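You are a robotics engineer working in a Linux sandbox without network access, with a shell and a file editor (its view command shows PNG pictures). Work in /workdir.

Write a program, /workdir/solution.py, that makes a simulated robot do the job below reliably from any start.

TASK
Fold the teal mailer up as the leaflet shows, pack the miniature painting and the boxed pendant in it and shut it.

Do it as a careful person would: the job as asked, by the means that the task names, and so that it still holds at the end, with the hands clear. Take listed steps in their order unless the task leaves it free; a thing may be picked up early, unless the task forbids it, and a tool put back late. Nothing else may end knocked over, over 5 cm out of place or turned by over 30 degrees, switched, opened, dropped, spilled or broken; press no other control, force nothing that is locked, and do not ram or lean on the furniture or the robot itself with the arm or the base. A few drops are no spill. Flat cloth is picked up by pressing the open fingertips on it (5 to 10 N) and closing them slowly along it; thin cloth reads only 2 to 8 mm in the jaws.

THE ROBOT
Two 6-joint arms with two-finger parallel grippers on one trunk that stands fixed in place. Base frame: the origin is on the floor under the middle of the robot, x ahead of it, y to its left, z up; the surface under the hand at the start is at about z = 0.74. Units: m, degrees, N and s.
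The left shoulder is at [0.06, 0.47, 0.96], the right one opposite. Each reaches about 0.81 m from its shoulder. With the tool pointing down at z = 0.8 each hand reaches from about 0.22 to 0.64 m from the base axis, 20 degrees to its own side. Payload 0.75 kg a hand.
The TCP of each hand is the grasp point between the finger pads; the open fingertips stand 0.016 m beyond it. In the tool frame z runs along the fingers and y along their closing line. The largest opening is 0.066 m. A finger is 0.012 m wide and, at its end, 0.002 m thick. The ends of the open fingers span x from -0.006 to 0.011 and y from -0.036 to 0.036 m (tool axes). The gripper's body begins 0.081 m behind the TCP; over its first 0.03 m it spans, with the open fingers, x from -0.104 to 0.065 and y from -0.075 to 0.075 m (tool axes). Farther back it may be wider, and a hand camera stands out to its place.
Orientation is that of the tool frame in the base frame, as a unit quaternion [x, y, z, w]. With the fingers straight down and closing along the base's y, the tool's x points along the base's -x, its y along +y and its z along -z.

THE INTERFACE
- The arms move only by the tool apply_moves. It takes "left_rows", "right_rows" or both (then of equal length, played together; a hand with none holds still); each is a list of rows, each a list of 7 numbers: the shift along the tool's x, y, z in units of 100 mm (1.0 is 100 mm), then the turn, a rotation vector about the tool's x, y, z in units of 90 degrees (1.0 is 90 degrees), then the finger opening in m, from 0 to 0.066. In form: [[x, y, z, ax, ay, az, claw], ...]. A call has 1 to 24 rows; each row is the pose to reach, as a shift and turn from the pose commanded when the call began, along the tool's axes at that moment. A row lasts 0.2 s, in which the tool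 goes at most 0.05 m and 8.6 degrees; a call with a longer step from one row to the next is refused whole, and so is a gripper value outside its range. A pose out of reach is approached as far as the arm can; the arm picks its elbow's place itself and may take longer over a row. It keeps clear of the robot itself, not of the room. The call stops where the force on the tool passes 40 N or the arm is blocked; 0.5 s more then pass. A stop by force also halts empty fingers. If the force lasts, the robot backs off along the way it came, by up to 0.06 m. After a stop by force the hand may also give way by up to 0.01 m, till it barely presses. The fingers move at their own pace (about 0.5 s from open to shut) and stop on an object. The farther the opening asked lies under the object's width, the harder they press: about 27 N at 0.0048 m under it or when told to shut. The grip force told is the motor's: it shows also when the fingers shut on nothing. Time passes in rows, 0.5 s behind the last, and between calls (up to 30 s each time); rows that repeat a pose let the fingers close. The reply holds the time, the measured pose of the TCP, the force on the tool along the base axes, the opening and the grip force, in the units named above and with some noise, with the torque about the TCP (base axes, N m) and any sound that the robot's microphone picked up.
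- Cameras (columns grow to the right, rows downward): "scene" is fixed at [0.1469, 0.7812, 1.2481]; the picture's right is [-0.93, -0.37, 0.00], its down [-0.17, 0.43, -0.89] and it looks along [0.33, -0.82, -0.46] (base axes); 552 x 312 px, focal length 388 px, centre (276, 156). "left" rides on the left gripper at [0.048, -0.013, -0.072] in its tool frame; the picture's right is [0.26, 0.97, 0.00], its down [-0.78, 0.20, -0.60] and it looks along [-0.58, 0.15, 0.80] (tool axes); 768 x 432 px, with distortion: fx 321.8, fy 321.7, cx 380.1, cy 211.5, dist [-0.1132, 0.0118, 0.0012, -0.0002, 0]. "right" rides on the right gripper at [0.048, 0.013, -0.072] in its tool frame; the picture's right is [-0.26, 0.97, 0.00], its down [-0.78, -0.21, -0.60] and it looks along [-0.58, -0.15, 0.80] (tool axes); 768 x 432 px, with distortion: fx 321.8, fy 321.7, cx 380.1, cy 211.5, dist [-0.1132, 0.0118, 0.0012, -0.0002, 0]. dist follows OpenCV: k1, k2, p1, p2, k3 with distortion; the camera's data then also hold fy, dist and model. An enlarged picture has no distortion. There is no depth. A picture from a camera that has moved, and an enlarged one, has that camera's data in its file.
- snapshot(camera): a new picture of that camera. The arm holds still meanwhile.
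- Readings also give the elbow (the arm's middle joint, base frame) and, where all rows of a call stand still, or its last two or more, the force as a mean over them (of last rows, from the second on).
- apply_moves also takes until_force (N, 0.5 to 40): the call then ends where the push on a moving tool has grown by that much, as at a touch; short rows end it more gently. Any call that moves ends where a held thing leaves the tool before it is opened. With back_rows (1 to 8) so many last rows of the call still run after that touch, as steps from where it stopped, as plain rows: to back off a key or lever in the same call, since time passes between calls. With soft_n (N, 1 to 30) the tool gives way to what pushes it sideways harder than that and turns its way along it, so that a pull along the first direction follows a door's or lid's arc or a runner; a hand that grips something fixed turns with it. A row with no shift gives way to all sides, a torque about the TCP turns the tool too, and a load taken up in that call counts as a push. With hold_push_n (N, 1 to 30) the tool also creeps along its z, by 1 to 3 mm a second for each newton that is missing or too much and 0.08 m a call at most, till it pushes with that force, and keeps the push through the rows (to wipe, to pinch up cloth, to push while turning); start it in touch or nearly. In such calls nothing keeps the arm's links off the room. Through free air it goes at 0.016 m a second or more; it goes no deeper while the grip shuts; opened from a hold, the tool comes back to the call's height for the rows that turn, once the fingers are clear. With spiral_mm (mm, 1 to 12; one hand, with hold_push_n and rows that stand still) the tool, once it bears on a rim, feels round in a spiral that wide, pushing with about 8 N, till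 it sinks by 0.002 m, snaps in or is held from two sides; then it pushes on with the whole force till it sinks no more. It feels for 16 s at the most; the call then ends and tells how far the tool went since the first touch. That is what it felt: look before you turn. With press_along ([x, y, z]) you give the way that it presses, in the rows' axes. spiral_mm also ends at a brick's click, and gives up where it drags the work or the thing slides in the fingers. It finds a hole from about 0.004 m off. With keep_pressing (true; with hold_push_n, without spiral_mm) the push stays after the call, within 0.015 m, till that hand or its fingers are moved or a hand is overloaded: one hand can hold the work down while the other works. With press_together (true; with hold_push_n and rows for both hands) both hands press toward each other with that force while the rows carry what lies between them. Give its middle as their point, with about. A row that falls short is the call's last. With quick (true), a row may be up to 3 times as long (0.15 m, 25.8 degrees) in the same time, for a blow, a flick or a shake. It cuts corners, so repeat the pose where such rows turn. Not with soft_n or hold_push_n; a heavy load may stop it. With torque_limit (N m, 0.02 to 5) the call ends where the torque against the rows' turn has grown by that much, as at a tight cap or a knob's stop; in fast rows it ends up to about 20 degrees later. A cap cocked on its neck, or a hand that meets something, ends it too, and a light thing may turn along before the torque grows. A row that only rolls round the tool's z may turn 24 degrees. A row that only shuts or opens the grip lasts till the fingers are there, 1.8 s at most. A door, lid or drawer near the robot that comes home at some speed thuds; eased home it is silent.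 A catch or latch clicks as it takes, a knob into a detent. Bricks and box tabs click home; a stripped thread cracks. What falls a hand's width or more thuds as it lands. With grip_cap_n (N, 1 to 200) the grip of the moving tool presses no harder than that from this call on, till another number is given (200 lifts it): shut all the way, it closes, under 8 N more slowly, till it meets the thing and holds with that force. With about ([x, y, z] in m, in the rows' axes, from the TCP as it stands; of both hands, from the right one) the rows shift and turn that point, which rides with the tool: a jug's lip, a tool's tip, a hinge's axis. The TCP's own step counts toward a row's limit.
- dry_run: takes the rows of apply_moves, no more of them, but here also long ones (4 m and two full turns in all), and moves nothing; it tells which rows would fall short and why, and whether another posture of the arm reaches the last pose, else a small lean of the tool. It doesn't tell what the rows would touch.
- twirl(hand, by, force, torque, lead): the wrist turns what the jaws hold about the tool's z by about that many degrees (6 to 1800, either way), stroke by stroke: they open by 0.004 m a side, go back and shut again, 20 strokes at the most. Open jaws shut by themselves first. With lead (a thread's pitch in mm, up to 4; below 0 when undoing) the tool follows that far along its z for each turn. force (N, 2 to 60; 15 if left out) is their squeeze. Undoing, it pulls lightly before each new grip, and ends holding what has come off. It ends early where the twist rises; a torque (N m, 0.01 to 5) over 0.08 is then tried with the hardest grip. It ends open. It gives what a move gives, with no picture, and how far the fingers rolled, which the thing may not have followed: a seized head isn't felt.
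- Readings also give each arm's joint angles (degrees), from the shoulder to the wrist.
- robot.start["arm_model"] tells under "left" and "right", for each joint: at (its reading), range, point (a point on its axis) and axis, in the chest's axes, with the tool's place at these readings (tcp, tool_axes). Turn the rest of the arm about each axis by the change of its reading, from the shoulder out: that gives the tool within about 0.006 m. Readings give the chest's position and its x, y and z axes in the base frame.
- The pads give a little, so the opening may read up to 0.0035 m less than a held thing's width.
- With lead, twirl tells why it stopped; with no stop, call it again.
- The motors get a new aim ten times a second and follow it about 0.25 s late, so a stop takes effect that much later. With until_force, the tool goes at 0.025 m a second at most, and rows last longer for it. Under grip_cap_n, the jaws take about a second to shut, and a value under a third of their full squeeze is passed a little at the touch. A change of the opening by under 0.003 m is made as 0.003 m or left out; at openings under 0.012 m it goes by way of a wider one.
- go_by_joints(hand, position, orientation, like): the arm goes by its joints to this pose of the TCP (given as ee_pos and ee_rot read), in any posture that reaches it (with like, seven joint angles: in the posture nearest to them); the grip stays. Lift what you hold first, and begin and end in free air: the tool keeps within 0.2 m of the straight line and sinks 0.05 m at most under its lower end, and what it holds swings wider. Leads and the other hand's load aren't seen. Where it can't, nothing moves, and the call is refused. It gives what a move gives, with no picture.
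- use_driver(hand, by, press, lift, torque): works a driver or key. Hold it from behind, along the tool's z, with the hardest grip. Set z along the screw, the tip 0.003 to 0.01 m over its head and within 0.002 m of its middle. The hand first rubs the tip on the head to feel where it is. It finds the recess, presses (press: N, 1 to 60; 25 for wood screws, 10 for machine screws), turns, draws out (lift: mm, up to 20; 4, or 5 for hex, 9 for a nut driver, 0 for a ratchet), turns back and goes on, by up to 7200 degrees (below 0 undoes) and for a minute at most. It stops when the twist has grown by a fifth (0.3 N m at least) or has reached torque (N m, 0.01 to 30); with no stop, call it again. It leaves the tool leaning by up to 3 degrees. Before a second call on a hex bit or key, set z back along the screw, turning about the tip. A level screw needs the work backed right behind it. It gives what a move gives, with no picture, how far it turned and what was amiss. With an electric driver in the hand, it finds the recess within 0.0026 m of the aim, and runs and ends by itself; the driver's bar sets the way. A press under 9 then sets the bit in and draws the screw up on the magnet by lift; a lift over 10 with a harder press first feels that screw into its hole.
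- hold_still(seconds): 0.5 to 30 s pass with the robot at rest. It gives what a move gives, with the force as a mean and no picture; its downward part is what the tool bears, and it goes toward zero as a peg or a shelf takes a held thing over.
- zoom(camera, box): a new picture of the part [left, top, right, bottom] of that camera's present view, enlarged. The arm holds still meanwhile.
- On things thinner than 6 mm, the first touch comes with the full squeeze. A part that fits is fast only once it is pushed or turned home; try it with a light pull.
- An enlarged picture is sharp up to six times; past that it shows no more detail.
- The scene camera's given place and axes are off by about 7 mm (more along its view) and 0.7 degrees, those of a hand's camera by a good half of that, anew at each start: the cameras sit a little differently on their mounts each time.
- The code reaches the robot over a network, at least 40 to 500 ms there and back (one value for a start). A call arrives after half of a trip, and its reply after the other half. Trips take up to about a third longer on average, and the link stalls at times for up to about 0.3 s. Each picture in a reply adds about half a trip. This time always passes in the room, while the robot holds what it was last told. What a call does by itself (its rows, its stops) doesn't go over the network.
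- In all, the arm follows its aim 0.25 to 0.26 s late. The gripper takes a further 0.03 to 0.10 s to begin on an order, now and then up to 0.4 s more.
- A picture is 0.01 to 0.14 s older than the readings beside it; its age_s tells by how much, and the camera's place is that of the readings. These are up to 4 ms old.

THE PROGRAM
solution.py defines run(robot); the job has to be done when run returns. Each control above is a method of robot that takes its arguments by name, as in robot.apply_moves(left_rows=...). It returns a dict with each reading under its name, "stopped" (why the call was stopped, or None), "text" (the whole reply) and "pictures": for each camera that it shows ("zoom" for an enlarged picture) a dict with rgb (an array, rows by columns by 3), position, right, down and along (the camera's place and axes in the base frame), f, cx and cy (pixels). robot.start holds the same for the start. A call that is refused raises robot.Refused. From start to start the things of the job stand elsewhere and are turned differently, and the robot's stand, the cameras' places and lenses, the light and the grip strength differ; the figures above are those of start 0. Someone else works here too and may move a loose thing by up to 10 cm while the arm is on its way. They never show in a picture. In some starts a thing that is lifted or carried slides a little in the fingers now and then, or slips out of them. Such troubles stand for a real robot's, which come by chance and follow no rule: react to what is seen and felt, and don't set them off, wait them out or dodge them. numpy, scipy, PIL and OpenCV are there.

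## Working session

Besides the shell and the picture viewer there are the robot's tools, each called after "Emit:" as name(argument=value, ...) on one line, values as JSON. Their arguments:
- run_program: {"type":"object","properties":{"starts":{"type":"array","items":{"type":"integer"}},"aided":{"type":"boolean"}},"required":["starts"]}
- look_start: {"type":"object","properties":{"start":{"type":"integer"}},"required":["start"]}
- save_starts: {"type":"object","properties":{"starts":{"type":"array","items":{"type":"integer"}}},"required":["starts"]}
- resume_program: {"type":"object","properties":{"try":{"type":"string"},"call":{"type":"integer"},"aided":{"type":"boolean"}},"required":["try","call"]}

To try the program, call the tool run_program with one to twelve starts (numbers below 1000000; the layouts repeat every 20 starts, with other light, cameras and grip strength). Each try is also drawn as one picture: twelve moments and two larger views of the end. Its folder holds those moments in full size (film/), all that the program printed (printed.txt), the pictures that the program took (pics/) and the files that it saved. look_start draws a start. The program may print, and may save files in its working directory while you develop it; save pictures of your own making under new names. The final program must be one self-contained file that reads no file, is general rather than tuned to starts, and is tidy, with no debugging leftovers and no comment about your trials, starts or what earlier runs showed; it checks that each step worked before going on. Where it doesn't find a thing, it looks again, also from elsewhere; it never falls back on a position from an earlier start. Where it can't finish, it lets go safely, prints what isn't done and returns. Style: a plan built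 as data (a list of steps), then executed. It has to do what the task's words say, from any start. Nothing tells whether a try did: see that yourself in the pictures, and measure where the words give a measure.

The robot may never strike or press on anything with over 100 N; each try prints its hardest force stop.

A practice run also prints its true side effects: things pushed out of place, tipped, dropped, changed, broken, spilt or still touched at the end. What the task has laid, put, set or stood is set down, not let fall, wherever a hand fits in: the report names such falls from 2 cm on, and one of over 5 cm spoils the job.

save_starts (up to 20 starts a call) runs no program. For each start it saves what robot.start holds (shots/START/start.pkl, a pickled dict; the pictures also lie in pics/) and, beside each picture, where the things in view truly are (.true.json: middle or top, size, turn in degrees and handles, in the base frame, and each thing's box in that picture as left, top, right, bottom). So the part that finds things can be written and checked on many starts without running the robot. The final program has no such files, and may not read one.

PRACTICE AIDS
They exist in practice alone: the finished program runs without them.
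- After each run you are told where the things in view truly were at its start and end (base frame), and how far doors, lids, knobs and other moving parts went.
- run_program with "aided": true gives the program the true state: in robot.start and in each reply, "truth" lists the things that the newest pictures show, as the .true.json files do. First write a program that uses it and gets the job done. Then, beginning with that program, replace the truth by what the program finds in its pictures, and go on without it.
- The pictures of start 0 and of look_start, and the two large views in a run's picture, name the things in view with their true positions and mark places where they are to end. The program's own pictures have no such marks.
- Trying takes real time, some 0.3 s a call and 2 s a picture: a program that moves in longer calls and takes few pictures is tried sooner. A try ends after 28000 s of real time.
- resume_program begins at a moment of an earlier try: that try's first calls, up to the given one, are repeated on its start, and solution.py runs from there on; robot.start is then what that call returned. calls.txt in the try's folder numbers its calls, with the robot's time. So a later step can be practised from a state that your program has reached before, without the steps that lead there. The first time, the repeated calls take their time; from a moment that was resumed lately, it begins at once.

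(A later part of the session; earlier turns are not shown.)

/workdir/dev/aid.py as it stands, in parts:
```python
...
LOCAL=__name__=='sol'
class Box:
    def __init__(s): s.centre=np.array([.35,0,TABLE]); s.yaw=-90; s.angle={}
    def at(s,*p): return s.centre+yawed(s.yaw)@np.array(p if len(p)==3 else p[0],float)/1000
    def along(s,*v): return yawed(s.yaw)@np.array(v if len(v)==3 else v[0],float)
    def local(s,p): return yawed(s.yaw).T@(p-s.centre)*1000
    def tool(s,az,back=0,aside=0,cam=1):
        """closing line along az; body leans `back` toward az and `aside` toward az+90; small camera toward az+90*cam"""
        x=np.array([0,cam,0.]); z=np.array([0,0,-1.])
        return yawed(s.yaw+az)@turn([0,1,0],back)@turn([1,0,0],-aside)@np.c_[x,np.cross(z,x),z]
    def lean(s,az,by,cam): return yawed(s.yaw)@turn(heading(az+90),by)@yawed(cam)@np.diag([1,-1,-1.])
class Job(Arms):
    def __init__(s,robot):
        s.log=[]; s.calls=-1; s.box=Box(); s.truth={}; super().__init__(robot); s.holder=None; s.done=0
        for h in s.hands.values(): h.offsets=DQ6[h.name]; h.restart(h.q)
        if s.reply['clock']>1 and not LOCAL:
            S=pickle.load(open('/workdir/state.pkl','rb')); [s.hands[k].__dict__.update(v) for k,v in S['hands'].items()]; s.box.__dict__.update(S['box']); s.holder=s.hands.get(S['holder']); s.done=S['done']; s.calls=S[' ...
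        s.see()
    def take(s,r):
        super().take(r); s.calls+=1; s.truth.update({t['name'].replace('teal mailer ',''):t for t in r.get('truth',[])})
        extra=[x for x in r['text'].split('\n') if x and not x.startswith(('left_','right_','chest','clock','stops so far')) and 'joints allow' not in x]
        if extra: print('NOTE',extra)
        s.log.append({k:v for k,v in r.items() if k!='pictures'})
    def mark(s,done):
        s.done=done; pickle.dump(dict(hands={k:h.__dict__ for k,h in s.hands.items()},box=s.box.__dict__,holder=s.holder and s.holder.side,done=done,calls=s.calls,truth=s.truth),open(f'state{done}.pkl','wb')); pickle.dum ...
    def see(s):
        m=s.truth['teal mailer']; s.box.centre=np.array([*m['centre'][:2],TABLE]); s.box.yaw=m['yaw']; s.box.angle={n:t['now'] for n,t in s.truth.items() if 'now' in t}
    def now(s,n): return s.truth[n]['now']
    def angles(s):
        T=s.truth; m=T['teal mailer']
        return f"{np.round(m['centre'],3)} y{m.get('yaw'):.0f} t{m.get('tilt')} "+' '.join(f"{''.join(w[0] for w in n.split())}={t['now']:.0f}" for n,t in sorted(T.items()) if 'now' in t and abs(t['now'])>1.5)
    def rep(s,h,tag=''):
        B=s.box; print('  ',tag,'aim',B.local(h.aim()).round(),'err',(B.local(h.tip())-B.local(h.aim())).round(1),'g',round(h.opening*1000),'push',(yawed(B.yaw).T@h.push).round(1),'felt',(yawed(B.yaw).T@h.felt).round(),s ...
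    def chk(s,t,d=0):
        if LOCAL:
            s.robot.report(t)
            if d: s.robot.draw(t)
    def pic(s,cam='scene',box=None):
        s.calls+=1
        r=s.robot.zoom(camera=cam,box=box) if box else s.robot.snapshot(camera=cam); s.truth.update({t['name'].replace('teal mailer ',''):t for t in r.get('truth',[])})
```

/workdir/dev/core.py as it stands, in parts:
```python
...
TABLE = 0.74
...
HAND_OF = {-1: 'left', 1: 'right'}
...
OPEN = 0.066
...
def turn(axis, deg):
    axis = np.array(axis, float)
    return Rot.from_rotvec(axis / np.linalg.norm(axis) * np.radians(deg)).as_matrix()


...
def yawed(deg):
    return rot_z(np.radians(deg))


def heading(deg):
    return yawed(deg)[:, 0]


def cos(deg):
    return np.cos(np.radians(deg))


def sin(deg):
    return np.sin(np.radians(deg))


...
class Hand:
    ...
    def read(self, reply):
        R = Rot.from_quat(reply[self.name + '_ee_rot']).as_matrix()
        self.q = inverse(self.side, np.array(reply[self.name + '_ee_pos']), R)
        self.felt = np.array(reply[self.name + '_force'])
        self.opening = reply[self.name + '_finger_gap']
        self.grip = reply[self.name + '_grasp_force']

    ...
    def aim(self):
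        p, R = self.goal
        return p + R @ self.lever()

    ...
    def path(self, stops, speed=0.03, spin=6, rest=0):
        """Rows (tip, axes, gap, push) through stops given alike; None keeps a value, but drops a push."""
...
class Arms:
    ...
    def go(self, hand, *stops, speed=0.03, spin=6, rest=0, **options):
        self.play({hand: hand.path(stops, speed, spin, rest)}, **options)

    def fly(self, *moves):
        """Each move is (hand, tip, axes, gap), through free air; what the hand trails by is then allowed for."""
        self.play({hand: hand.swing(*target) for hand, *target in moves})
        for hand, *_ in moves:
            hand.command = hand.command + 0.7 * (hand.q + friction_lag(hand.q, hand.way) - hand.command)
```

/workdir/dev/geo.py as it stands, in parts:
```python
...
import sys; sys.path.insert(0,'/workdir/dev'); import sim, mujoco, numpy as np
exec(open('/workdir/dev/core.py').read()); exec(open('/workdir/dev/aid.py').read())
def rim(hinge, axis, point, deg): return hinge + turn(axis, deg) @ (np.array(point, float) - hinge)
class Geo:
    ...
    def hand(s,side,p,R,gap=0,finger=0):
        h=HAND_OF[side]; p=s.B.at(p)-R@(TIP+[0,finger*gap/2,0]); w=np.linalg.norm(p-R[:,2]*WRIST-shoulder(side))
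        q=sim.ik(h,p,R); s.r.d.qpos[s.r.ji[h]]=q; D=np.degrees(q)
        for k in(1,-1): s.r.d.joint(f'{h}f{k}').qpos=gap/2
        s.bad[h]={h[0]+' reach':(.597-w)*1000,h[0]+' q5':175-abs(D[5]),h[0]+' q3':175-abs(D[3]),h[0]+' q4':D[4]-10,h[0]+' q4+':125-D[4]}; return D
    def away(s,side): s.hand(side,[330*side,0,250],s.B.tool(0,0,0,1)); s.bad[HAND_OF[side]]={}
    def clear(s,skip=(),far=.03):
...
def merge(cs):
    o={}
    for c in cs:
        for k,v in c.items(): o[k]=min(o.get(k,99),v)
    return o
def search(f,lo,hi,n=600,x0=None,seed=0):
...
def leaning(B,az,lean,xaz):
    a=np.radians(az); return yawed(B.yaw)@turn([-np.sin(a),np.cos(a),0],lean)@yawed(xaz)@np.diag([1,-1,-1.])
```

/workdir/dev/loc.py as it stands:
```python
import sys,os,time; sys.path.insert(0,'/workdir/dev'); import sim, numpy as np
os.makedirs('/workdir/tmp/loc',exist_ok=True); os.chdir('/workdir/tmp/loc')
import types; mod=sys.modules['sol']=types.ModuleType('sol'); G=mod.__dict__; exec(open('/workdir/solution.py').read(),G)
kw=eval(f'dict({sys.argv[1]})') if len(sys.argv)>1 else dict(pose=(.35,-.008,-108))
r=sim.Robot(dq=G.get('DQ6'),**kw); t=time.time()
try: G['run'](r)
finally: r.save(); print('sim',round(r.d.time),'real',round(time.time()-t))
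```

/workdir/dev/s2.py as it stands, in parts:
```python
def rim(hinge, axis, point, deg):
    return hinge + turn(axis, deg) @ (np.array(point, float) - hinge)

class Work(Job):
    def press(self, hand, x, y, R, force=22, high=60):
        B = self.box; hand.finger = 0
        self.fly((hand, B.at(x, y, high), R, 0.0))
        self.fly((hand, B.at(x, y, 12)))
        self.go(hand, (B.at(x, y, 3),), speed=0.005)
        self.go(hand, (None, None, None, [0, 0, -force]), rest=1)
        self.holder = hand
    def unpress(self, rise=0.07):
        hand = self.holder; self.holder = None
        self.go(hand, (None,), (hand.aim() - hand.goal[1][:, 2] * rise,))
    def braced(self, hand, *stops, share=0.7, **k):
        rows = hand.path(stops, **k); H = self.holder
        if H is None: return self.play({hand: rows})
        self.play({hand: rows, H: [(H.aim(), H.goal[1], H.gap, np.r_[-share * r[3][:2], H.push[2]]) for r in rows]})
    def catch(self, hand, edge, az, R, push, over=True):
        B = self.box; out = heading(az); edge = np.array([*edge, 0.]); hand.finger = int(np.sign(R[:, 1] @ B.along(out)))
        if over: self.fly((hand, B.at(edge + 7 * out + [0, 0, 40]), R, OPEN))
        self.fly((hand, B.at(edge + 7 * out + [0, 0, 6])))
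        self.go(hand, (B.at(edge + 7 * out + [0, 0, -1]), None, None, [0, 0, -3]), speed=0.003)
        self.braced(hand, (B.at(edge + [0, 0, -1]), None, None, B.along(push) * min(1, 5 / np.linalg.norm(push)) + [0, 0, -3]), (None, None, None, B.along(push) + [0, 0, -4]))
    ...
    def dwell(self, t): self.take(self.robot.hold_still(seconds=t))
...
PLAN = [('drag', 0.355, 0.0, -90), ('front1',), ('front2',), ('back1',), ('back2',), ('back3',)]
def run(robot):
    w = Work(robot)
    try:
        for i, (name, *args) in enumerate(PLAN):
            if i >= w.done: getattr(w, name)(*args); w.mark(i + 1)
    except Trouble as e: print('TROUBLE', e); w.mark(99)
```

Emit:
resume_program(try="031_start6", call=24, aided=true)

```text
start 6: the program ran to its end; ended at 172 s after 69 calls; force stops 0; side effects: mailer left side is still touched; picture: runs/033_start6/film.png
truly, at the start (base frame, m): teal mailer middle [0.35, -0.008, 0.741], turned -108.0 degrees; miniature painting middle [0.365, 0.304, 0.748], turned -84.0 degrees; teal mailer inside top [0.354, -0.009, 0.743], turned -108.0 degrees; boxed pendant middle [0.338, -0.267, 0.749], turned -91.0 degrees; teal mailer right wall top middle [0.303, -0.152, 0.741], turned to -0.0 degrees (shut 90.0, open 0.0); teal mailer right outer wall middle [0.314, -0.12, 0.741], turned to -0.0 degrees (shut 90.0, open 0.0); teal mailer right inner wall middle [0.293, -0.182, 0.741], turned to -0.0 degrees (shut 90.0, open 0.0); teal mailer right back ear middle [0.392, -0.135, 0.741], turned to 0.0 degrees (shut 90.0, open 0.0); teal mailer right front ear middle [0.241, -0.085, 0.741], turned to -0.0 degrees (shut 90.0, open 0.0); teal mailer right lid wing middle [0.472, -0.152, 0.741], turned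 to 0.0 degrees (shut 90.0, open 0.0); teal mailer back wall middle [0.428, -0.034, 0.741], turned to -0.0 degrees (shut 90.0, open 0.0); teal mailer left front ear middle [0.308, 0.119, 0.741], turned to -0.0 degrees (shut 90.0, open 0.0); teal mailer front wall middle [0.274, 0.017, 0.741], turned to 0.0 degrees (shut 90.0, open 0.0); teal mailer left wall top middle [0.398, 0.135, 0.741], turned to -0.0 degrees (shut 90.0, open 0.0); teal mailer left inner wall middle [0.408, 0.165, 0.741], turned to -0.0 degrees (shut 90.0, open 0.0); teal mailer left outer wall middle [0.387, 0.104, 0.741], turned to -0.0 degrees (shut 90.0, open 0.0)
truly, at the end (base frame, m): teal mailer middle [0.358, -0.001, 0.742], turned -91.0 degrees; miniature painting middle [0.365, 0.304, 0.748], turned -84.0 degrees; teal mailer inside top [0.362, -0.001, 0.743], turned -91.0 degrees; boxed pendant middle [0.338, -0.267, 0.749], turned -91.0 degrees; teal mailer left outer wall middle [0.359, 0.117, 0.741], turned to -0.0 degrees (shut 90.0, open 0.0); teal mailer left wall top middle [0.36, 0.149, 0.741], turned to 0.8 degrees (shut 90.0, open 0.0); teal mailer left inner wall middle [0.36, 0.181, 0.742], turned to -0.0 degrees (shut 90.0, open 0.0); teal mailer left front ear middle [0.304, 0.107, 0.769], turned to -1.5 degrees (shut 90.0, open 0.0); teal mailer left back ear middle [0.415, 0.105, 0.769], turned to -1.2 degrees (shut 90.0, open 0.0); teal mailer right lid wing middle [0.422, -0.101, 0.85], turned to 1.5 degrees (shut 90.0, open 0.0); teal mailer left lid wing middle [0.426, 0.096, 0.85], turned to 0.0 degrees (shut 90.0, open 0.0); teal mailer front wall middle [0.303, -0.001, 0.771], turned to 83.3 degrees (shut 90.0, open 0.0); teal mailer back wall middle [0.414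, -0.002, 0.771], turned to 81.3 degrees (shut 90.0, open 0.0); teal mailer tuck flap middle [0.434, -0.002, 0.925], turned to 0.2 degrees (shut 90.0, open 0.0); teal mailer right back ear middle [0.412, -0.11, 0.769], turned to -1.2 degrees (shut 90.0, open 0.0); teal mailer lid middle [0.424, -0.002, 0.849], turned to 1.4 degrees (shut 90.0, open 0.0)
truly, parts that move: teal mailer right wall top turns from 90 (shut) to 0 (open) degrees: -0 at the start, -0 to 0.6 on the way, 0.5 at the end; teal mailer right outer wall turns from 90 (shut) to 0 (open) degrees: -0 at the start, -0.1 to -0 on the way, -0 at the end; teal mailer right inner wall turns from 90 (shut) to 0 (open) degrees: -0 at the start, -0 to -0 on the way, -0 at the end; teal mailer right back ear turns from 90 (shut) to 0 (open) degrees: 0 at the start, -1.2 to 0.1 on the way, -1.2 at the end; teal mailer right front ear turns from 90 (shut) to 0 (open) degrees: -0 at the start, -15 to 0.1 on the way, -1.5 at the end; teal mailer right lid wing turns from 90 (shut) to 0 (open) degrees: 0 at the start, -0.7 to 13.3 on the way, 1.5 at the end; teal mailer back wall turns from 90 (shut) to 0 (open) degrees: -0 at the start, -0 to 81.3 on the way, 81.3 at the end; teal mailer left front ear turns from 90 (shut) to 0 (open) degrees: -0 at the start, -15 to 0.1 on the way, -1.5 at the end
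aim [ 97. 155.  99.] err [-0.2 -1.3 -0.4] g 66 push [-0.8 -2.9  0. ] felt [-6. 16. -2.] [ 0.359 -0.001  0.741] y-90 t0 bw=37 fw=83 l=12 rlw=4
   55 aim [ 97. 136. 110.] err [ 0.7 -0.2  1.7] g 66 push [-0.5 -2.4  0. ] felt [-8. 14. -1.] [ 0.359 -0.001  0.741] y-90 t0 bw=47 fw=83 l=12 rlw=4
   65 aim [ 97. 114. 117.] err [ 0.8 -0.8 -0.8] g 66 push [-0.3 -2.   0. ] felt [-6. 11. -3.] [ 0.359 -0.001  0.741] y-90 t0 bw=57 fw=83 l=11 rlw=4
   75 aim [ 97.  91. 126.] err [ 0.  -1.  -1.6] g 66 push [-0.2 -1.5  0. ] felt [-6. 11. -1.] [ 0.359 -0.001  0.741] y-90 t0 bw=68 fw=83 l=10 rlw=4
   off aim [ 97. 174.  64.] err [2.5 0.9 1.6] g 66 push [0. 0. 0.] felt [  6. -11.   1.] [ 0.359 -0.001  0.741] y-90 t0 bw=30 fw=83 rlw=2
== step 5 done, call 72, t 125 [ 0.359 -0.001  0.741] y-90 t0 bw=30 fw=83 rlw=2
   hold aim [-122.  -12.    3.] err [1.8 2.5 1.1] g 0 push [  0.   0. -22.] felt [-2. -5. 23.] [ 0.358 -0.001  0.742] y-90 t0 bw=28 fw=83
   45 aim [ 97. 155.  88.] err [ 2.4  1.7 -0.6] g 66 push [-0.3 -1.   0. ] felt [-6. 14. -2.] [ 0.358 -0.001  0.742] y-91 t0 bw=41 fw=83 l=2
   59 aim [ 97. 128. 110.] err [ 1.4 -1.3 -1.2] g 66 push [-0.2 -1.3  0. ] felt [-6. 13. -3.] [ 0.358 -0.001  0.742] y-91 t0 bw=55 fw=83 l=5 rlw=2
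   73 aim [ 97.  95. 125.] err [ 1.4 -0.7 -2.4] g 66 push [-0.2 -1.2  0. ] felt [-6. 11. -2.] [ 0.358 -0.001  0.741] y-91 t0 bw=68 fw=83 l=7 rlw=3
   87 aim [ 97.  61. 131.] err [ 1.2 -0.1 -2.3] g 66 push [-0.2 -1.2  0. ] felt [-6. 10. -2.] [ 0.358 -0.001  0.741] y-91 t0 bw=68 fw=83 l=7 rlw=3
   101 aim [ 97.  28. 130.] err [ 1.5 -0.8 -3.6] g 66 push [-0.2 -1.1  0. ] felt [-6.  9. -2.] [ 0.358 -0.001  0.742] y-91 t0 bw=68 fw=83 l=7 rlw=5
   115 aim [ 97.  -2. 120.] err [ 1.4  1.  -2.9] g 66 push [-0.1 -1.   0. ] felt [-5.  8. -2.] [ 0.358 -0.001  0.741] y-91 t0 bw=68 fw=83 l=7 rlw=5
   129 aim [ 97. -29. 104.] err [ 0.6  2.  -2.5] g 66 push [-0.1 -0.8  0. ] felt [-6.  7. -3.] [ 0.358 -0.001  0.741] y-91 t0 bw=68 fw=83 l=7 rlw=5
   138 aim [ 97. -44.  90.] err [-0.5  0.9 -2.9] g 66 push [-0.1 -0.6  0. ] felt [-0.  1.  5.] [ 0.358 -0.001  0.741] y-91 t0 bw=68 fw=83 l=7 rlw=5
   144 aim [ 97. -53.  79.] err [-0.6  3.1 -0.8] g 66 push [-0.1 -0.5  0. ] felt [0. 1. 4.] [ 0.358 -0.001  0.741] y-91 t0 bw=68 fw=83 lbe=-2 l=10 rlw=9
   150 aim [ 97. -60.  68.] err [-1.1  4.3 -0.7] g 66 push [-0.1 -0.5  0. ] felt [-1.  2.  5.] [ 0.358 -0.001  0.741] y-91 t0 bw=68 fw=83 lbe=-5 l=15 rlw=13
== step 6 done, call 93, t 172 [ 0.358 -0.001  0.742] y-91 t0 bw=81 fw=83
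```

```bash
cd /workdir
cat > tmp/g4.py <<'E'
import sys; sys.path.insert(0,'dev'); from geo import *
G=Geo(); B=G.B; G.away(1)
def f(x):
    cs=[]; G.hand(-1,[x[0],x[1],3],leaning(B,x[2],x[3],x[4]))
    for k in(dict(fw=83,bw=88),dict(fw=92,bw=82,lfe=88,lbe=88),dict(fw=86,bw=86,lfe=90,lbe=90,low=90,lwt=90,liw=90)):
        G.angles(**k); cs.append(G.clear())
    c=merge(cs); d=G.r.d; m=G.r.m; ext=-999
    for n in('rail','d405','cam','motor'):
        g=m.geom('left '+n).id; V=np.array([[a,b,e] for a in(-1,1) for b in(-1,1) for e in(-1,1)])*m.geom_size[g]@d.geom_xmat[g].reshape(3,3).T+d.geom_xpos[g]; ext=max(ext,max(B.local(v)[0] for v in V))
    c['ext']=(20-ext)/3; return c
print('base holder'); search(f,[-45,-25,150,0,60],[-10,10,250,45,200],1500)
def ear(front,a,r,s,phi=82):
    sg=-1 if front else 1; u=np.array([0,sg*cos(phi),sin(phi)]); n=np.array([0,-sg*sin(phi),cos(phi)]); e=cos(a)*np.array([1,0,0])+sin(a)*n; out=sin(a)*np.array([1,0,0])-cos(a)*n
    return np.array([85,51.5*sg,1.5])+s*u+r*e,out
for front in(0,1):
    name='rfe' if front else 'rbe'; full='right front ear' if front else 'right back ear'
    def f(x,show=0):
        cs=[]; G.away(-1)
        for a in(0,40,80,115,152):
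            t=a/152; v=x[:3]*(1-t)+x[3:6]*t; R=leaning(B,v[0],v[1],v[2]); p,out=ear(front,a,37,15)
            G.angles(fw=82,bw=82,**{name:a},**(dict(rbe=90) if front else {})); off=12
            for k in range(3):
                G.hand(1,p+out*off,R); mujoco.mj_kinematics(G.r.m,G.r.d); ft=np.zeros(6); best=min((mujoco.mj_geomDistance(G.r.m,G.r.d,G.r.m.geom(n).id,G.r.m.geom(full).id,.05,ft),ft[3:].copy().tolist()) for n in('right finger1','right finger-1')); off-=(best[0]*1000-.5)
            c=G.clear(['right finger&'+full,'right finger&right outer','right finger&right wall top','right finger&base']); cp=B.local(np.array(best[1])); c['high']=(45-cp[2]); c['off']=(19-off)*2; cs.append(c)
            if show: print(a,(p+out*off).round(),round(off),cp.round(),v.round())
        return merge(cs)
    print(name)
    for lo,hi in((-170,-10),(10,170)):
        search(f,[-60,20,lo,-60,20,lo],[60,55,hi,60,55,hi],400)
E
time python3 tmp/g4.py
```

```text
base holder
-4.7 [-44.  -3. 231.  11.  91.] ['ext 0', 'left finger-1|front wall 6', 'left cam|lid 6', 'left cam|left lid wing 6', 'left finger1|front wall 7', 'left finger-1|left inner wall 11']
-4.7 [-44. -11. 202.   9.  91.] ['ext 1', 'left finger-1|front wall 5', 'left cam|lid 6', 'left cam|left lid wing 6', 'left finger1|front wall 6', 'left finger-1|left inner wall 11']
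-5.7 [-22.  -7. 200.  18.  89.] ['ext -1', 'left finger-1|front wall 3', 'left cam|lid 5', 'left finger1|front wall 5', 'left cam|left lid wing 6', 'left cam|left wall top 12']
rbe
2.7 [  25.   47.  -11.  -25.   49. -117.] ['right cam|front wall 11', 'r q4 13', 'right cam|right front ear 13', 'right d405|right lid wing 14', 'right finger1|back wall 16', 'right finger-1|back wall 16']
-1.3 [   2.   40. -123.  -26.   45. -126.] ['right rail|right lid wing 5', 'off 6', 'r q4 8', 'right rail|right front ear 12', 'right cam|right lid wing 12', 'right finger1|back wall 16']
-5.2 [  17.   46. -119.  -60.   37. -165.] ['r q4 -2', 'right rail|right front ear 3', 'right rail|front wall 6', 'right rail|right lid wing 10', 'r q3 11', 'off 14']
0.9 [ 22.  39. 148. -32.  48.  68.] ['right rail|right front ear 10', 'r q4 10', 'right cam|right lid wing 10', 'right d405|right front ear 11', 'r q3 13', 'right finger-1|back wall 16']
-1.0 [ 25.  48. 139. -23.  48.  46.] ['right rail|right front ear 3', 'right rail|right lid wing 4', 'r q4 13', 'right finger-1|back wall 16', 'right finger1|back wall 17', 'off 19']
-2.3 [  7.  46.  51. -24.  43.  67.] ['r q5 4', 'r q4 6', 'right rail|right lid wing 6', 'off 8', 'right cam|right lid wing 11', 'high 16']
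rfe
3.6 [ -24.   43.  -79.   -5.   42. -168.] ['right finger-1|front wall 8', 'r q4 14', 'right rail|right lid wing 16', 'right finger1|right back ear 16', 'r q3 17', 'off 17']
2.2 [-12.  52. -85.  -6.  41. -10.] ['right finger1|front wall 9', 'high 11', 'r q4 13', 'right rail|table 13', 'off 13', 'right finger-1|right back ear 16']
1.1 [ -18.   38. -150.    3.   25. -131.] ['r q4 8', 'right finger-1|front wall 8', 'right rail|right lid wing 10', 'right finger1|right back ear 12', 'right d405|right lid wing 17', 'right finger1|front wall 17']
5.1 [-15.  48.  39.   5.  48. 141.] ['right finger1|right back ear 12', 'right finger-1|front wall 14', 'right finger-1|right back ear 16', 'right cam|right lid wing 19', 'off 19', 'right finger1|front wall 21']
3.8 [-12.  42.  46.   6.  39. 147.] ['right cam|right lid wing 10', 'right finger1|right back ear 12', 'right finger-1|front wall 15', 'off 15', 'right finger-1|right back ear 16', 'r q4 18']
1.1 [ -6.  45. 148.   5.  45. 116.] ['off 8', 'high 10', 'right finger-1|front wall 11', 'right finger1|right back ear 12', 'right cam|right lid wing 13', 'right d405|table 13']
real	0m7.020s
user	0m7.059s
sys	0m0.050s
```

```bash
cd /workdir && python3 - <<'E'
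s=open('tmp/g4.py').read()
s=s.replace("print('base holder'); search","0 and search").replace("""    for lo,hi in((-170,-10),(10,170)):
        search(f,[-60,20,lo,-60,20,lo],[60,55,hi,60,55,hi],400)""","""    f(np.array([[25,47,-11,-25,49,-117],[-15,48,39,5,48,141]][front],float),1)""").replace("cp.round(),v.round())","cp.round(),v.round(),G.hand(1,p+out*off,R).round())")
exec(s)
E
```

```text
rbe
0 [122.  59.  16.] 6 [132.  55.  17.] [ 25.  47. -11.] [ 26.  47.  89.  58.  60. -91.]
40 [116.  33.  19.] 4 [118.  27.  18.] [ 12.  48. -39.] [ 29.  40. 104.  73.  48. -80.]
80 [95. 18. 21.] 4 [92. 23. 25.] [ -1.  48. -67.] [ 35.  37. 113.  94.  37. -72.]
115 [74. 18. 21.] 5 [73. 24. 24.] [-13.  49. -91.] [ 40.  36. 116. 115.  30. -66.]
152 [55. 31. 20.] 6 [57. 37. 21.] [ -25.   49. -117.] [ 46.  37. 114. 141.  23. -65.]
rfe
0 [122. -63.  15.] 10 [132. -56.  21.] [-15.  48.  39.] [ 46.  29. 137. 143.  36. 137.]
40 [117. -35.  19.] 6 [118. -28.  19.] [-10.  48.  66.] [ 40.  31. 130. 124.  35. 126.]
80 [ 96. -18.  21.] 4 [ 94. -12.  23.] [-4. 48. 93.] [ 39.  33. 122. 110.  35. 115.]
115 [ 74. -18.  21.] 5 [116. 198. 508.] [  0.  48. 116.] [ 41.  35. 117. 102.  35. 102.]
152 [ 55. -31.  20.] 6 [ 57. -37.  17.] [  5.  48. 141.] [ 43.  37. 114.  96.  36.  85.]
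```

```bash
cd /workdir && python3 - <<'E'
s=open('dev/aid.py').read()
a=s.index("class Box:"); b=s.index("class Job")
s=s[:a]+'''class Box:
    m=1
    def __init__(s): s.centre=np.array([.35,0,TABLE]); s.yaw=-90; s.angle={}
    @property
    def axes(s): return yawed(s.yaw)*[s.m,1,1]
    def at(s,*p): return s.centre+s.along(*p)/1000
    def along(s,*v): return s.axes@np.array(v if len(v)==3 else v[0],float)
    def local(s,p): return s.axes.T@(p-s.centre)*1000
    def tool(s,az,back=0,aside=0,cam=1):
        """closing line along az; body leans `back` toward az and `aside` toward az+90; small camera toward az+90*cam"""
        x=np.array([0,cam,0.]); z=np.array([0,0,-1.])
        return s.axes@yawed(az)@turn([0,1,0],back)@turn([1,0,0],-aside)@np.c_[x,np.cross(z,x)*s.m,z]
    def lean(s,az,by,cam): return s.axes@turn(heading(az+90),by)@yawed(cam)@np.diag([1,-s.m,-1.])
'''+s[b:]
s=s.replace("(yawed(B.yaw).T@h.push).round(1),'felt',(yawed(B.yaw).T@h.felt).round(),s.angles())","(B.axes.T@h.push).round(1),'felt',(B.axes.T@h.felt).round(),s.angles(only))").replace("def rep(s,h,tag=''):","def rep(s,h,tag='',only=None):")
s=s.replace("def angles(s):","def angles(s,only=None):").replace("""{np.round(m['centre'],3)} y""","""{np.round(np.array(m['centre'][:2])*1000)} y""").replace("abs(t['now'])>1.5)","abs(t['now'])>1.5 and (only is None or any(o in n for o in only)))")
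open('dev/aid.py','w').write(s)
s=open('dev/s2.py').read()
a=s.index("PLAN = "); tail=s[s.index("def run("):]
s=s[:a]+'''    def ear(self, side, front):
        B = self.box; B.m = side; H = self.hands[side]; H.finger = 0; self.see(); sg = -1 if front else 1
        name = f"{HAND_OF[side]} {'front' if front else 'back'} ear"; phi = B.angle['front wall' if front else 'back wall']
        A, Z = np.array([[(25, 47, -11), (-25, 49, -117)], [(-15, 48, 39), (5, 48, 141)]][front], float)
        u = np.array([0, sg * cos(phi), sin(phi)]); n = np.array([0, -sg * sin(phi), cos(phi)]); X = np.array([1., 0, 0])
        def stop(a, off=0, force=0):
            out = sin(a) * X - cos(a) * n
            p = np.array([85, 51.5 * sg, 1.5]) + 15 * u + 37 * (cos(a) * X + sin(a) * n) + out * (off + np.interp(a, [0, 40, 80, 152], [[6, 4, 4, 6], [10, 6, 4, 6]][front]))
            return B.at(p), B.lean(*(A + (Z - A) * min(a, 152) / 152)), 0.0, -B.along(out) * force
        p, R, *_ = stop(0, 9)
        self.fly((H, B.at(200, 0, 110), R, 0.0)); self.fly((H, p + B.along(.045, .002 * sg, .035))); self.fly((H, p)); self.rep(H, 'at', [name]); self.chk('at')
        self.go(H, stop(0, 0, 1), *[stop(a, 0, 2) for a in range(15, 76, 15)], speed=0.008); self.rep(H, 75, [name])
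        self.go(H, *[stop(a, 0, 1.8) for a in range(90, 151, 15)], stop(154, 0, 1.8), speed=0.008); self.rep(H, 154, [name, 'wall']); self.chk('top', front)
        self.dwell(6); self.pic(HAND_OF[side]); self.rep(H, 'dwell', [name])
        self.go(H, *[stop(a, 2) for a in (130, 110, 90)], stop(80, 5), (B.at(150, 10 * sg, 70),), speed=0.015); self.chk('out'); self.pic(HAND_OF[side])
    def hold(self, side):
        """the hand other than `side` holds the base"""
        B = self.box; B.m = side; H = self.hands[-side]
        old = self.holder
        if old: self.unpress(0.09); self.fly((old, B.at(230 * old.side * side, -10, 130)))
        self.see(); R = B.lean(202, 9, 91)
        self.fly((H, B.at(-190, -15, 130), R, 0.0)); self.fly((H, B.at(-56, -14, 90)))
        self.press(H, -44, -9, R, high=70); self.rep(H, 'hold'); self.chk('hold', 1)
    def side1(self, side):
        B = self.box; B.m = side; H = self.hands[side]; self.see(); hinge, axis = np.array([88.3, 0, 1.5]), [0, -1, 0]; N = [HAND_OF[side] + w for w in (' outer', ' wall top', ' inner')]
        R = B.tool(0, 6, 0, 1); way = heading(178)
        self.fly((H, B.at(200, -20, 100), R, OPEN))
        self.catch(H, (211, -24), 0, R, 4.5 * way); self.rep(H, 'caught', N); self.chk('catch')
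        for a in (10, 20, 30, 40, 50):
            self.braced(H, (B.at(rim(hinge, axis, [211, -24, -1], a)), None, None, B.along(way) * np.interp(a, [20, 50], [4.5, 3])), speed=0.006); self.rep(H, a, N)
        self.chk('lifted', 1)
        self.braced(H, (B.at(rim(hinge, axis, [211, -24, -1], 30)), None, None, B.along(way) * 1), (B.at(222, -24, 50),), (B.at(235, -24, 75),), speed=0.01); self.chk('pass 1'); self.pic()
    def side2(self, side):
        B = self.box; B.m = side; H = self.hands[side]; self.see(); hinge, axis = np.array([88.3, 0, 1.5]), [0, -1, 0]; N = [HAND_OF[side] + w for w in (' outer', ' wall top', ' inner')]
        Y = -8; T = lambda lean: B.tool(0, lean, -np.interp(lean, [0, 30], [5, 0]), 1)
        H.finger = -int(np.sign(T(0)[:, 1] @ B.along(1, 0, 0)))
        self.fly((H, B.at(240, Y, 60), T(45), 0.0)); self.fly((H, B.at(228, Y, 10))); self.chk('low')
        def stop(a, r, lean, f): return B.at(rim(hinge, axis, [88.3 + r, Y, -3], a)), T(lean), 0.0, B.along(-sin(a), 0, cos(a)) * f
        self.go(H, (B.at(205, Y, 10),), speed=0.01)
        for a, r, lean in ((20, 108, 45), (40, 106, 45), (60, 106, 45), (75, 108, 42), (90, 108, 38)):
            self.braced(H, stop(a, r, lean, 1.5), speed=0.01); self.rep(H, a, N)
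        self.chk('up', 1)
    def side3(self, side):
        B = self.box; B.m = side; H = self.hands[side]; N = [HAND_OF[side] + w for w in (' outer', ' wall top', ' inner')]
        Y = -8; T = lambda lean: B.tool(0, lean, -np.interp(lean, [0, 30], [5, 0]), 1)
        def stop(psi, r, lean, f, gap=None):
            d = np.array([-sin(psi), 0, cos(psi)]); out = np.array([cos(psi), 0, sin(psi)])
            p = np.array([88.3, Y, 60.4]) + 7 * np.array([-sin(psi / 2), 0, cos(psi / 2)]) + r * d + 2 * out
            if gap is None: gap = min(OPEN, (90.5 - p[0]) / cos(lean) / 1000)
            return B.at(p), T(lean), gap, -B.along(out) * f
        for k in ((20, 42, 32, 3, .02), (45, 42, 26, 3.5, .05), (70, 42, 20, 3.5, .06), (90, 42, 18, 3.5), (110, 42, 16, 3.5), (130, 42, 12, 3), (150, 42, 6, 2), (165, 42, 2, 1), (180, 42, 0, 0)):
            self.braced(H, stop(*k), speed=0.006); self.rep(H, k[0], N)
            if k[0] in (90, 150): self.chk(k[0], 1); self.pic(HAND_OF[side])
        H.squeeze = 0.004; self.go(H, (None,), rest=3); self.rep(H, 'squeezed', N); self.pic(HAND_OF[side]); H.squeeze = 0
        H.finger = 0; self.go(H, (None, None, 0.03), rest=2); self.go(H, (H.aim() + [0, 0, .08],)); self.chk('done', 1); self.pic(HAND_OF[side])
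PLAN = [('drag', 0.355, 0.0, -90), ('front1',), ('front2',), ('back1',), ('back2',), ('back3',),
        ('ear', 1, 0), ('ear', 1, 1), ('hold', -1), ('ear', -1, 0), ('ear', -1, 1), ('side1', -1), ('side2', -1), ('side3', -1)]
'''+tail
s=s.replace("        for i, (name, *args) in enumerate(PLAN):","        if LOCAL and os.environ.get('FROM'): w.done = int(os.environ['FROM']); w.see(); exec(os.environ.get('PRE', ''))\n        for i, (name, *args) in enumerate(PLAN[:int(os.environ.get('TO', 99))]):")
open('dev/s3.py','w').write(s)
E
cat dev/core.py dev/aid.py dev/s3.py > solution.py; FROM=6 PRE="w.press(w.hands[-1],-122,-12,w.box.lean(168,39,43),high=90)" python3 dev/loc.py "pose=(.358,0,-90),angles={'front wall':83,'back wall':81}" 2>&1 | cut -c1-220
```

```text
   at aim [122.  69.  14.] err [-1.6 -1.8 -1. ] g -1 push [0. 0. 0.] felt [0. 0. 0.] [359.  -2.] y-90 t0 
    at touch ['l:left outer wall'] near [] 
   75 aim [98. 20. 22.] err [0.9 1.7 2.4] g -1 push [-1.9 -0.5  0.1] felt [ 2.  0. -0.] [358.  -2.] y-91 t1 rbe=70
   154 aim [54. 33. 20.] err [2.6 3.8 1.6] g -1 push [-0.8  1.6 -0.3] felt [ 2. -2.  2.] [358.  -2.] y-90 t0 bw=74 fw=83 rbe=155
    top touch ['l:left outer wall', 'r:right back ear'] near ['left cam|left lid wing 0', 'right cam|right front ear 12', 'right cam|front wall 15', 'right d405|right lid wing 15'] 
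   dwell aim [54. 33. 20.] err [1.8 2.6 0.9] g -1 push [-0.8  1.6 -0.3] felt [ 2. -2.  1.] [359.  -2.] y-90 t0 rbe=153
    out touch ['r:right back ear', 'l:left outer wall'] near ['right cam|right front ear 9', 'right cam|front wall 12', 'right d405|right lid wing 16'] 
== step 7 done, call 14, t 32 [360.  -2.] y-90 t0 bw=80 fw=83 rbe=92
   at aim [122. -72.  14.] err [-0.3  0.   0.2] g -1 push [0. 0. 0.] felt [0. 0. 0.] [360.  -2.] y-90 t0 
    at touch ['l:left outer wall'] near [] {'r q5': 174.55}
   75 aim [ 99. -19.  21.] err [ 1.1  0.6 -0.9] g -1 push [-1.9  0.5  0.1] felt [ 2. -1. -0.] [361.  -2.] y-89 t1 rfe=72
   154 aim [ 54. -32.  19.] err [ 3.   2.4 -1.9] g -1 push [-0.8 -1.6 -0.2] felt [3. 2. 1.] [361.  -2.] y-89 t0 bw=80 fw=81 rfe=149
    top touch ['l:left outer wall', 'r:right front ear'] near ['right d405|table 0', 'right cam|right lid wing 17', 'right rail|right inner wall 18'] 
   dwell aim [ 54. -32.  19.] err [ 2.7  2.  -2. ] g -1 push [-0.8 -1.6 -0.2] felt [3. 1. 1.] [360.  -2.] y-90 t0 rfe=147
    out touch ['r:right front ear', 'l:left outer wall'] near ['right cam|right lid wing 14', 'right rail|right inner wall 19'] 
== step 8 done, call 24, t 59 [360.  -2.] y-90 t0 bw=80 fw=83 rbe=92 rfe=88
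   hold aim [-44.  -9.   3.] err [-0.6 -0.2  0.2] g -1 push [  0.   0. -22.] felt [ 0.  0. 23.] [360.  -2.] y-90 t0 bw=80 fw=83 rbe=92 rfe=88
    hold touch ['l:left outer wall', 'r:base'] near ['right cam|lid 0', 'right cam|right lid wing 15', 'right cam|right back ear 19'] 
== step 9 done, call 35, t 87 [360.  -2.] y-90 t0 bw=80 fw=83 rbe=92 rfe=88
   at aim [122.  69.  14.] err [-1.6 -1.8 -0.9] g -1 push [0. 0. 0.] felt [0. 0. 0.] [360.  -2.] y-90 t0 
    at touch ['r:base'] near ['right cam|lid 0', 'right cam|right lid wing 0', 'right cam|right back ear 19'] 
   75 aim [98. 20. 22.] err [1.3 2.4 2.4] g -1 push [-1.9 -0.5  0.1] felt [ 2.  1. -0.] [360.  -2.] y-90 t0 lbe=70
   154 aim [54. 33. 20.] err [2.2 4.1 2.6] g -1 push [-0.8  1.6 -0.3] felt [ 2. -2.  2.] [360.  -2.] y-90 t0 bw=75 fw=83 lbe=155
    top touch ['r:base', 'l:left back ear'] near ['right cam|lid 7', 'right cam|right lid wing 7', 'left cam|left front ear 12', 'left cam|front wall 15', 'left d405|left lid wing 15'] 
   dwell aim [54. 33. 20.] err [1.4 3.3 2.6] g -1 push [-0.8  1.6 -0.3] felt [ 2. -2.  2.] [359.  -3.] y-90 t0 lbe=154
    out touch ['r:base', 'l:left back ear'] near ['left d405|left lid wing 0', 'left cam|left front ear 11', 'left cam|front wall 14', 'right cam|right lid wing 15', 'right cam|lid 15'] 
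== step 10 done, call 45, t 112 [360.  -3.] y-90 t0 bw=80 fw=83 lbe=92 rbe=92 rfe=88
   at aim [122. -72.  14.] err [-0.3  0.   0.2] g -1 push [0. 0. 0.] felt [0. 0. 0.] [360.  -3.] y-90 t0 
    at touch ['r:base'] near ['right cam|lid 0', 'right cam|right lid wing 0', 'right cam|right back ear 19'] {'l q5': 176.75}
   75 aim [ 99. -19.  21.] err [ 0.5 -1.3 -1.6] g -1 push [-1.9  0.5  0.1] felt [ 2. -1. -1.] [360.  -3.] y-90 t0 lfe=73
   154 aim [ 54. -32.  19.] err [ 2.5  2.3 -1.4] g -1 push [-0.8 -1.6 -0.2] felt [2. 2. 1.] [360.  -3.] y-90 t0 bw=80 fw=82 lfe=147
    top touch ['r:base', 'l:left front ear'] near ['left d405|table 0', 'right cam|lid 0', 'right cam|right lid wing 15', 'left cam|left lid wing 15', 'right cam|right back ear 19'] 
   dwell aim [ 54. -32.  19.] err [ 2.3  2.5 -1.3] g -1 push [-0.8 -1.6 -0.2] felt [2. 2. 1.] [360.  -3.] y-90 t0 lfe=147
    out touch ['r:base', 'l:left front ear'] near ['right cam|right lid wing 0', 'left cam|left lid wing 14', 'right cam|lid 16', 'right cam|right back ear 19'] 
== step 11 done, call 55, t 138 [360.  -3.] y-90 t0 bw=80 fw=83 lbe=92 lfe=87 rbe=92 rfe=88
   caught aim [211. -24.  -1.] err [1.  0.2 1.2] g 66 push [-4.5  0.2 -4. ] felt [ 7. -2. 13.] [360.  -3.] y-90 t0 
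    catch touch ['r:base', 'l:table'] near ['right cam|lid 0', 'right cam|right lid wing 0', 'right cam|right back ear 19'] 
   10 aim [210. -24.  20.] err [-0.5 -0.5  0.3] g 66 push [-4.5  0.2  0. ] felt [ 4. -1.  0.] [360.  -3.] y-90 t0 liw=4 low=5 lwt=4
   20 aim [204. -24.  41.] err [-1.5 -0.4  0.6] g 66 push [-4.5  0.2  0. ] felt [ 4. -0.  0.] [360.  -3.] y-90 t0 liw=8 low=11 lwt=9
   30 aim [196. -24.  61.] err [-7.1 -2.6  1.7] g 66 push [-4.   0.1  0. ] felt [0. 0. 0.] [360.  -3.] y-90 t0 
   40 aim [184. -24.  78.] err [-6.2 -2.6  1.5] g 66 push [-3.5  0.1  0. ] felt [0. 0. 0.] [360.  -3.] y-90 t0 
   50 aim [169. -24.  94.] err [-5.4 -2.4  1.7] g 66 push [-3.   0.1  0. ] felt [0. 0. 0.] [360.  -3.] y-90 t0 
    lifted touch ['r:base', 'l:left inner wall'] near ['right cam|lid 0', 'right cam|right lid wing 0', 'right cam|right back ear 19'] 
    pass 1 touch ['r:base'] near ['right cam|right lid wing 0', 'right cam|lid 16', 'right cam|right back ear 19'] 
== step 12 done, call 70, t 171 [360.  -3.] y-90 t0 bw=80 fw=83 lbe=92 lfe=87 rbe=92 rfe=88
    low touch ['r:base'] near ['right cam|lid 0', 'right cam|right lid wing 0', 'left rail|miniature painting 9', 'right cam|right back ear 19'] 
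   20 aim [191.  -8.  34.] err [-1.3  0.1  1.2] g -1 push [-0.5  0.   1.4] felt [0. 0. 0.] [360.  -3.] y-90 t0 
   40 aim [172.  -8.  66.] err [-1.9 -0.6  1.1] g -1 push [-1.  -0.   1.1] felt [0. 0. 0.] [360.  -3.] y-90 t0 
   60 aim [145.  -8.  91.] err [-2.3 -1.3  1. ] g -1 push [-1.3 -0.   0.8] felt [0. 0. 0.] [360.  -3.] y-90 t0 
   75 aim [121.  -8. 105.] err [-2.5 -1.9  0.9] g -1 push [-1.4  0.   0.4] felt [0. 0. 0.] [360.  -3.] y-90 t0 
   90 aim [ 93.  -8. 110.] err [-2.6 -2.3  0.9] g -1 push [-1.5  0.   0. ] felt [0. 0. 0.] [360.  -3.] y-90 t0 
    up touch ['r:base'] near ['left rail|miniature painting 0', 'right cam|right lid wing 0', 'right cam|lid 16', 'right cam|right back ear 19'] {'l q5': 178.34}
== step 13 done, call 81, t 198 [360.  -3.] y-90 t0 bw=80 fw=83 lbe=92 lfe=87 rbe=92 rfe=88
   20 aim [ 75.  -8. 107.] err [-4.1 -4.4  0.2] g 20 push [-2.8 -0.  -1. ] felt [0. 0. 0.] [360.  -3.] y-90 t0 
   45 aim [57. -8. 98.] err [-2.7 -4.7 -2.1] g 50 push [-2.5 -0.  -2.5] felt [0. 0. 0.] [360.  -3.] y-90 t0 
   70 aim [46. -8. 82.] err [-0.  -3.4 -4.4] g 60 push [-1.2 -0.  -3.3] felt [0. 0. 0.] [360.  -3.] y-90 t0 
   90 aim [41. -8. 67.] err [ 2.5 -1.8 -5.7] g 52 push [-0.   0.  -3.5] felt [0. 0. 0.] [360.  -3.] y-90 t0 
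    90 touch ['r:base'] near ['right cam|lid 0', 'right cam|right lid wing 0', 'right cam|right back ear 19', 'left cam|left lid wing 20'] {'l q5': 178.41}
   110 aim [42. -8. 52.] err [ 4.9 -0.2 -6.4] g 50 push [ 1.2 -0.  -3.3] felt [0. 0. 0.] [360.  -3.] y-90 t0 
   130 aim [48. -8. 38.] err [ 5.5  1.5 -5.5] g 43 push [ 1.9  0.  -2.3] felt [0. 0. 0.] [360.  -3.] y-90 t0 
   150 aim [59. -8. 27.] err [ 6.5  3.6 -3.7] g 32 push [ 1.7  0.  -1. ] felt [ 4. -1.  2.] [360.  -3.] y-90 t0 
    150 touch ['r:base'] near ['left rail|right rail -0', 'right cam|right lid wing 0', 'left cam|left lid wing 14', 'right cam|lid 16', 'left cam|lid 17'] 
   165 aim [69. -8. 21.] err [ 9.1  7.9 -1.3] g 22 push [ 1.   0.  -0.3] felt [ 6. -0.  4.] [361.  -4.] y-90 t0 
   180 aim [79. -8. 18.] err [ 7.1  7.5 -0.7] g 11 push [0. 0. 0.] felt [ 6. -0.  4.] [361.  -4.] y-90 t0 
   squeezed aim [79. -8. 18.] err [ 7.1  7.5 -0.7] g 7 push [0. 0. 0.] felt [ 6. -0.  4.] [361.  -4.] y-90 t0 
    done touch ['r:base', 'l:left front ear'] near ['left rail|right rail -0', 'right cam|right lid wing 0', 'left cam|left lid wing 11', 'right cam|lid 15', 'left cam|lid 15'] 
== step 14 done, call 97, t 210 [361.  -4.] y-90 t0 bw=80 fw=83 lbe=92 lfe=85 rbe=92 rfe=88
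sim 210 real 14
```

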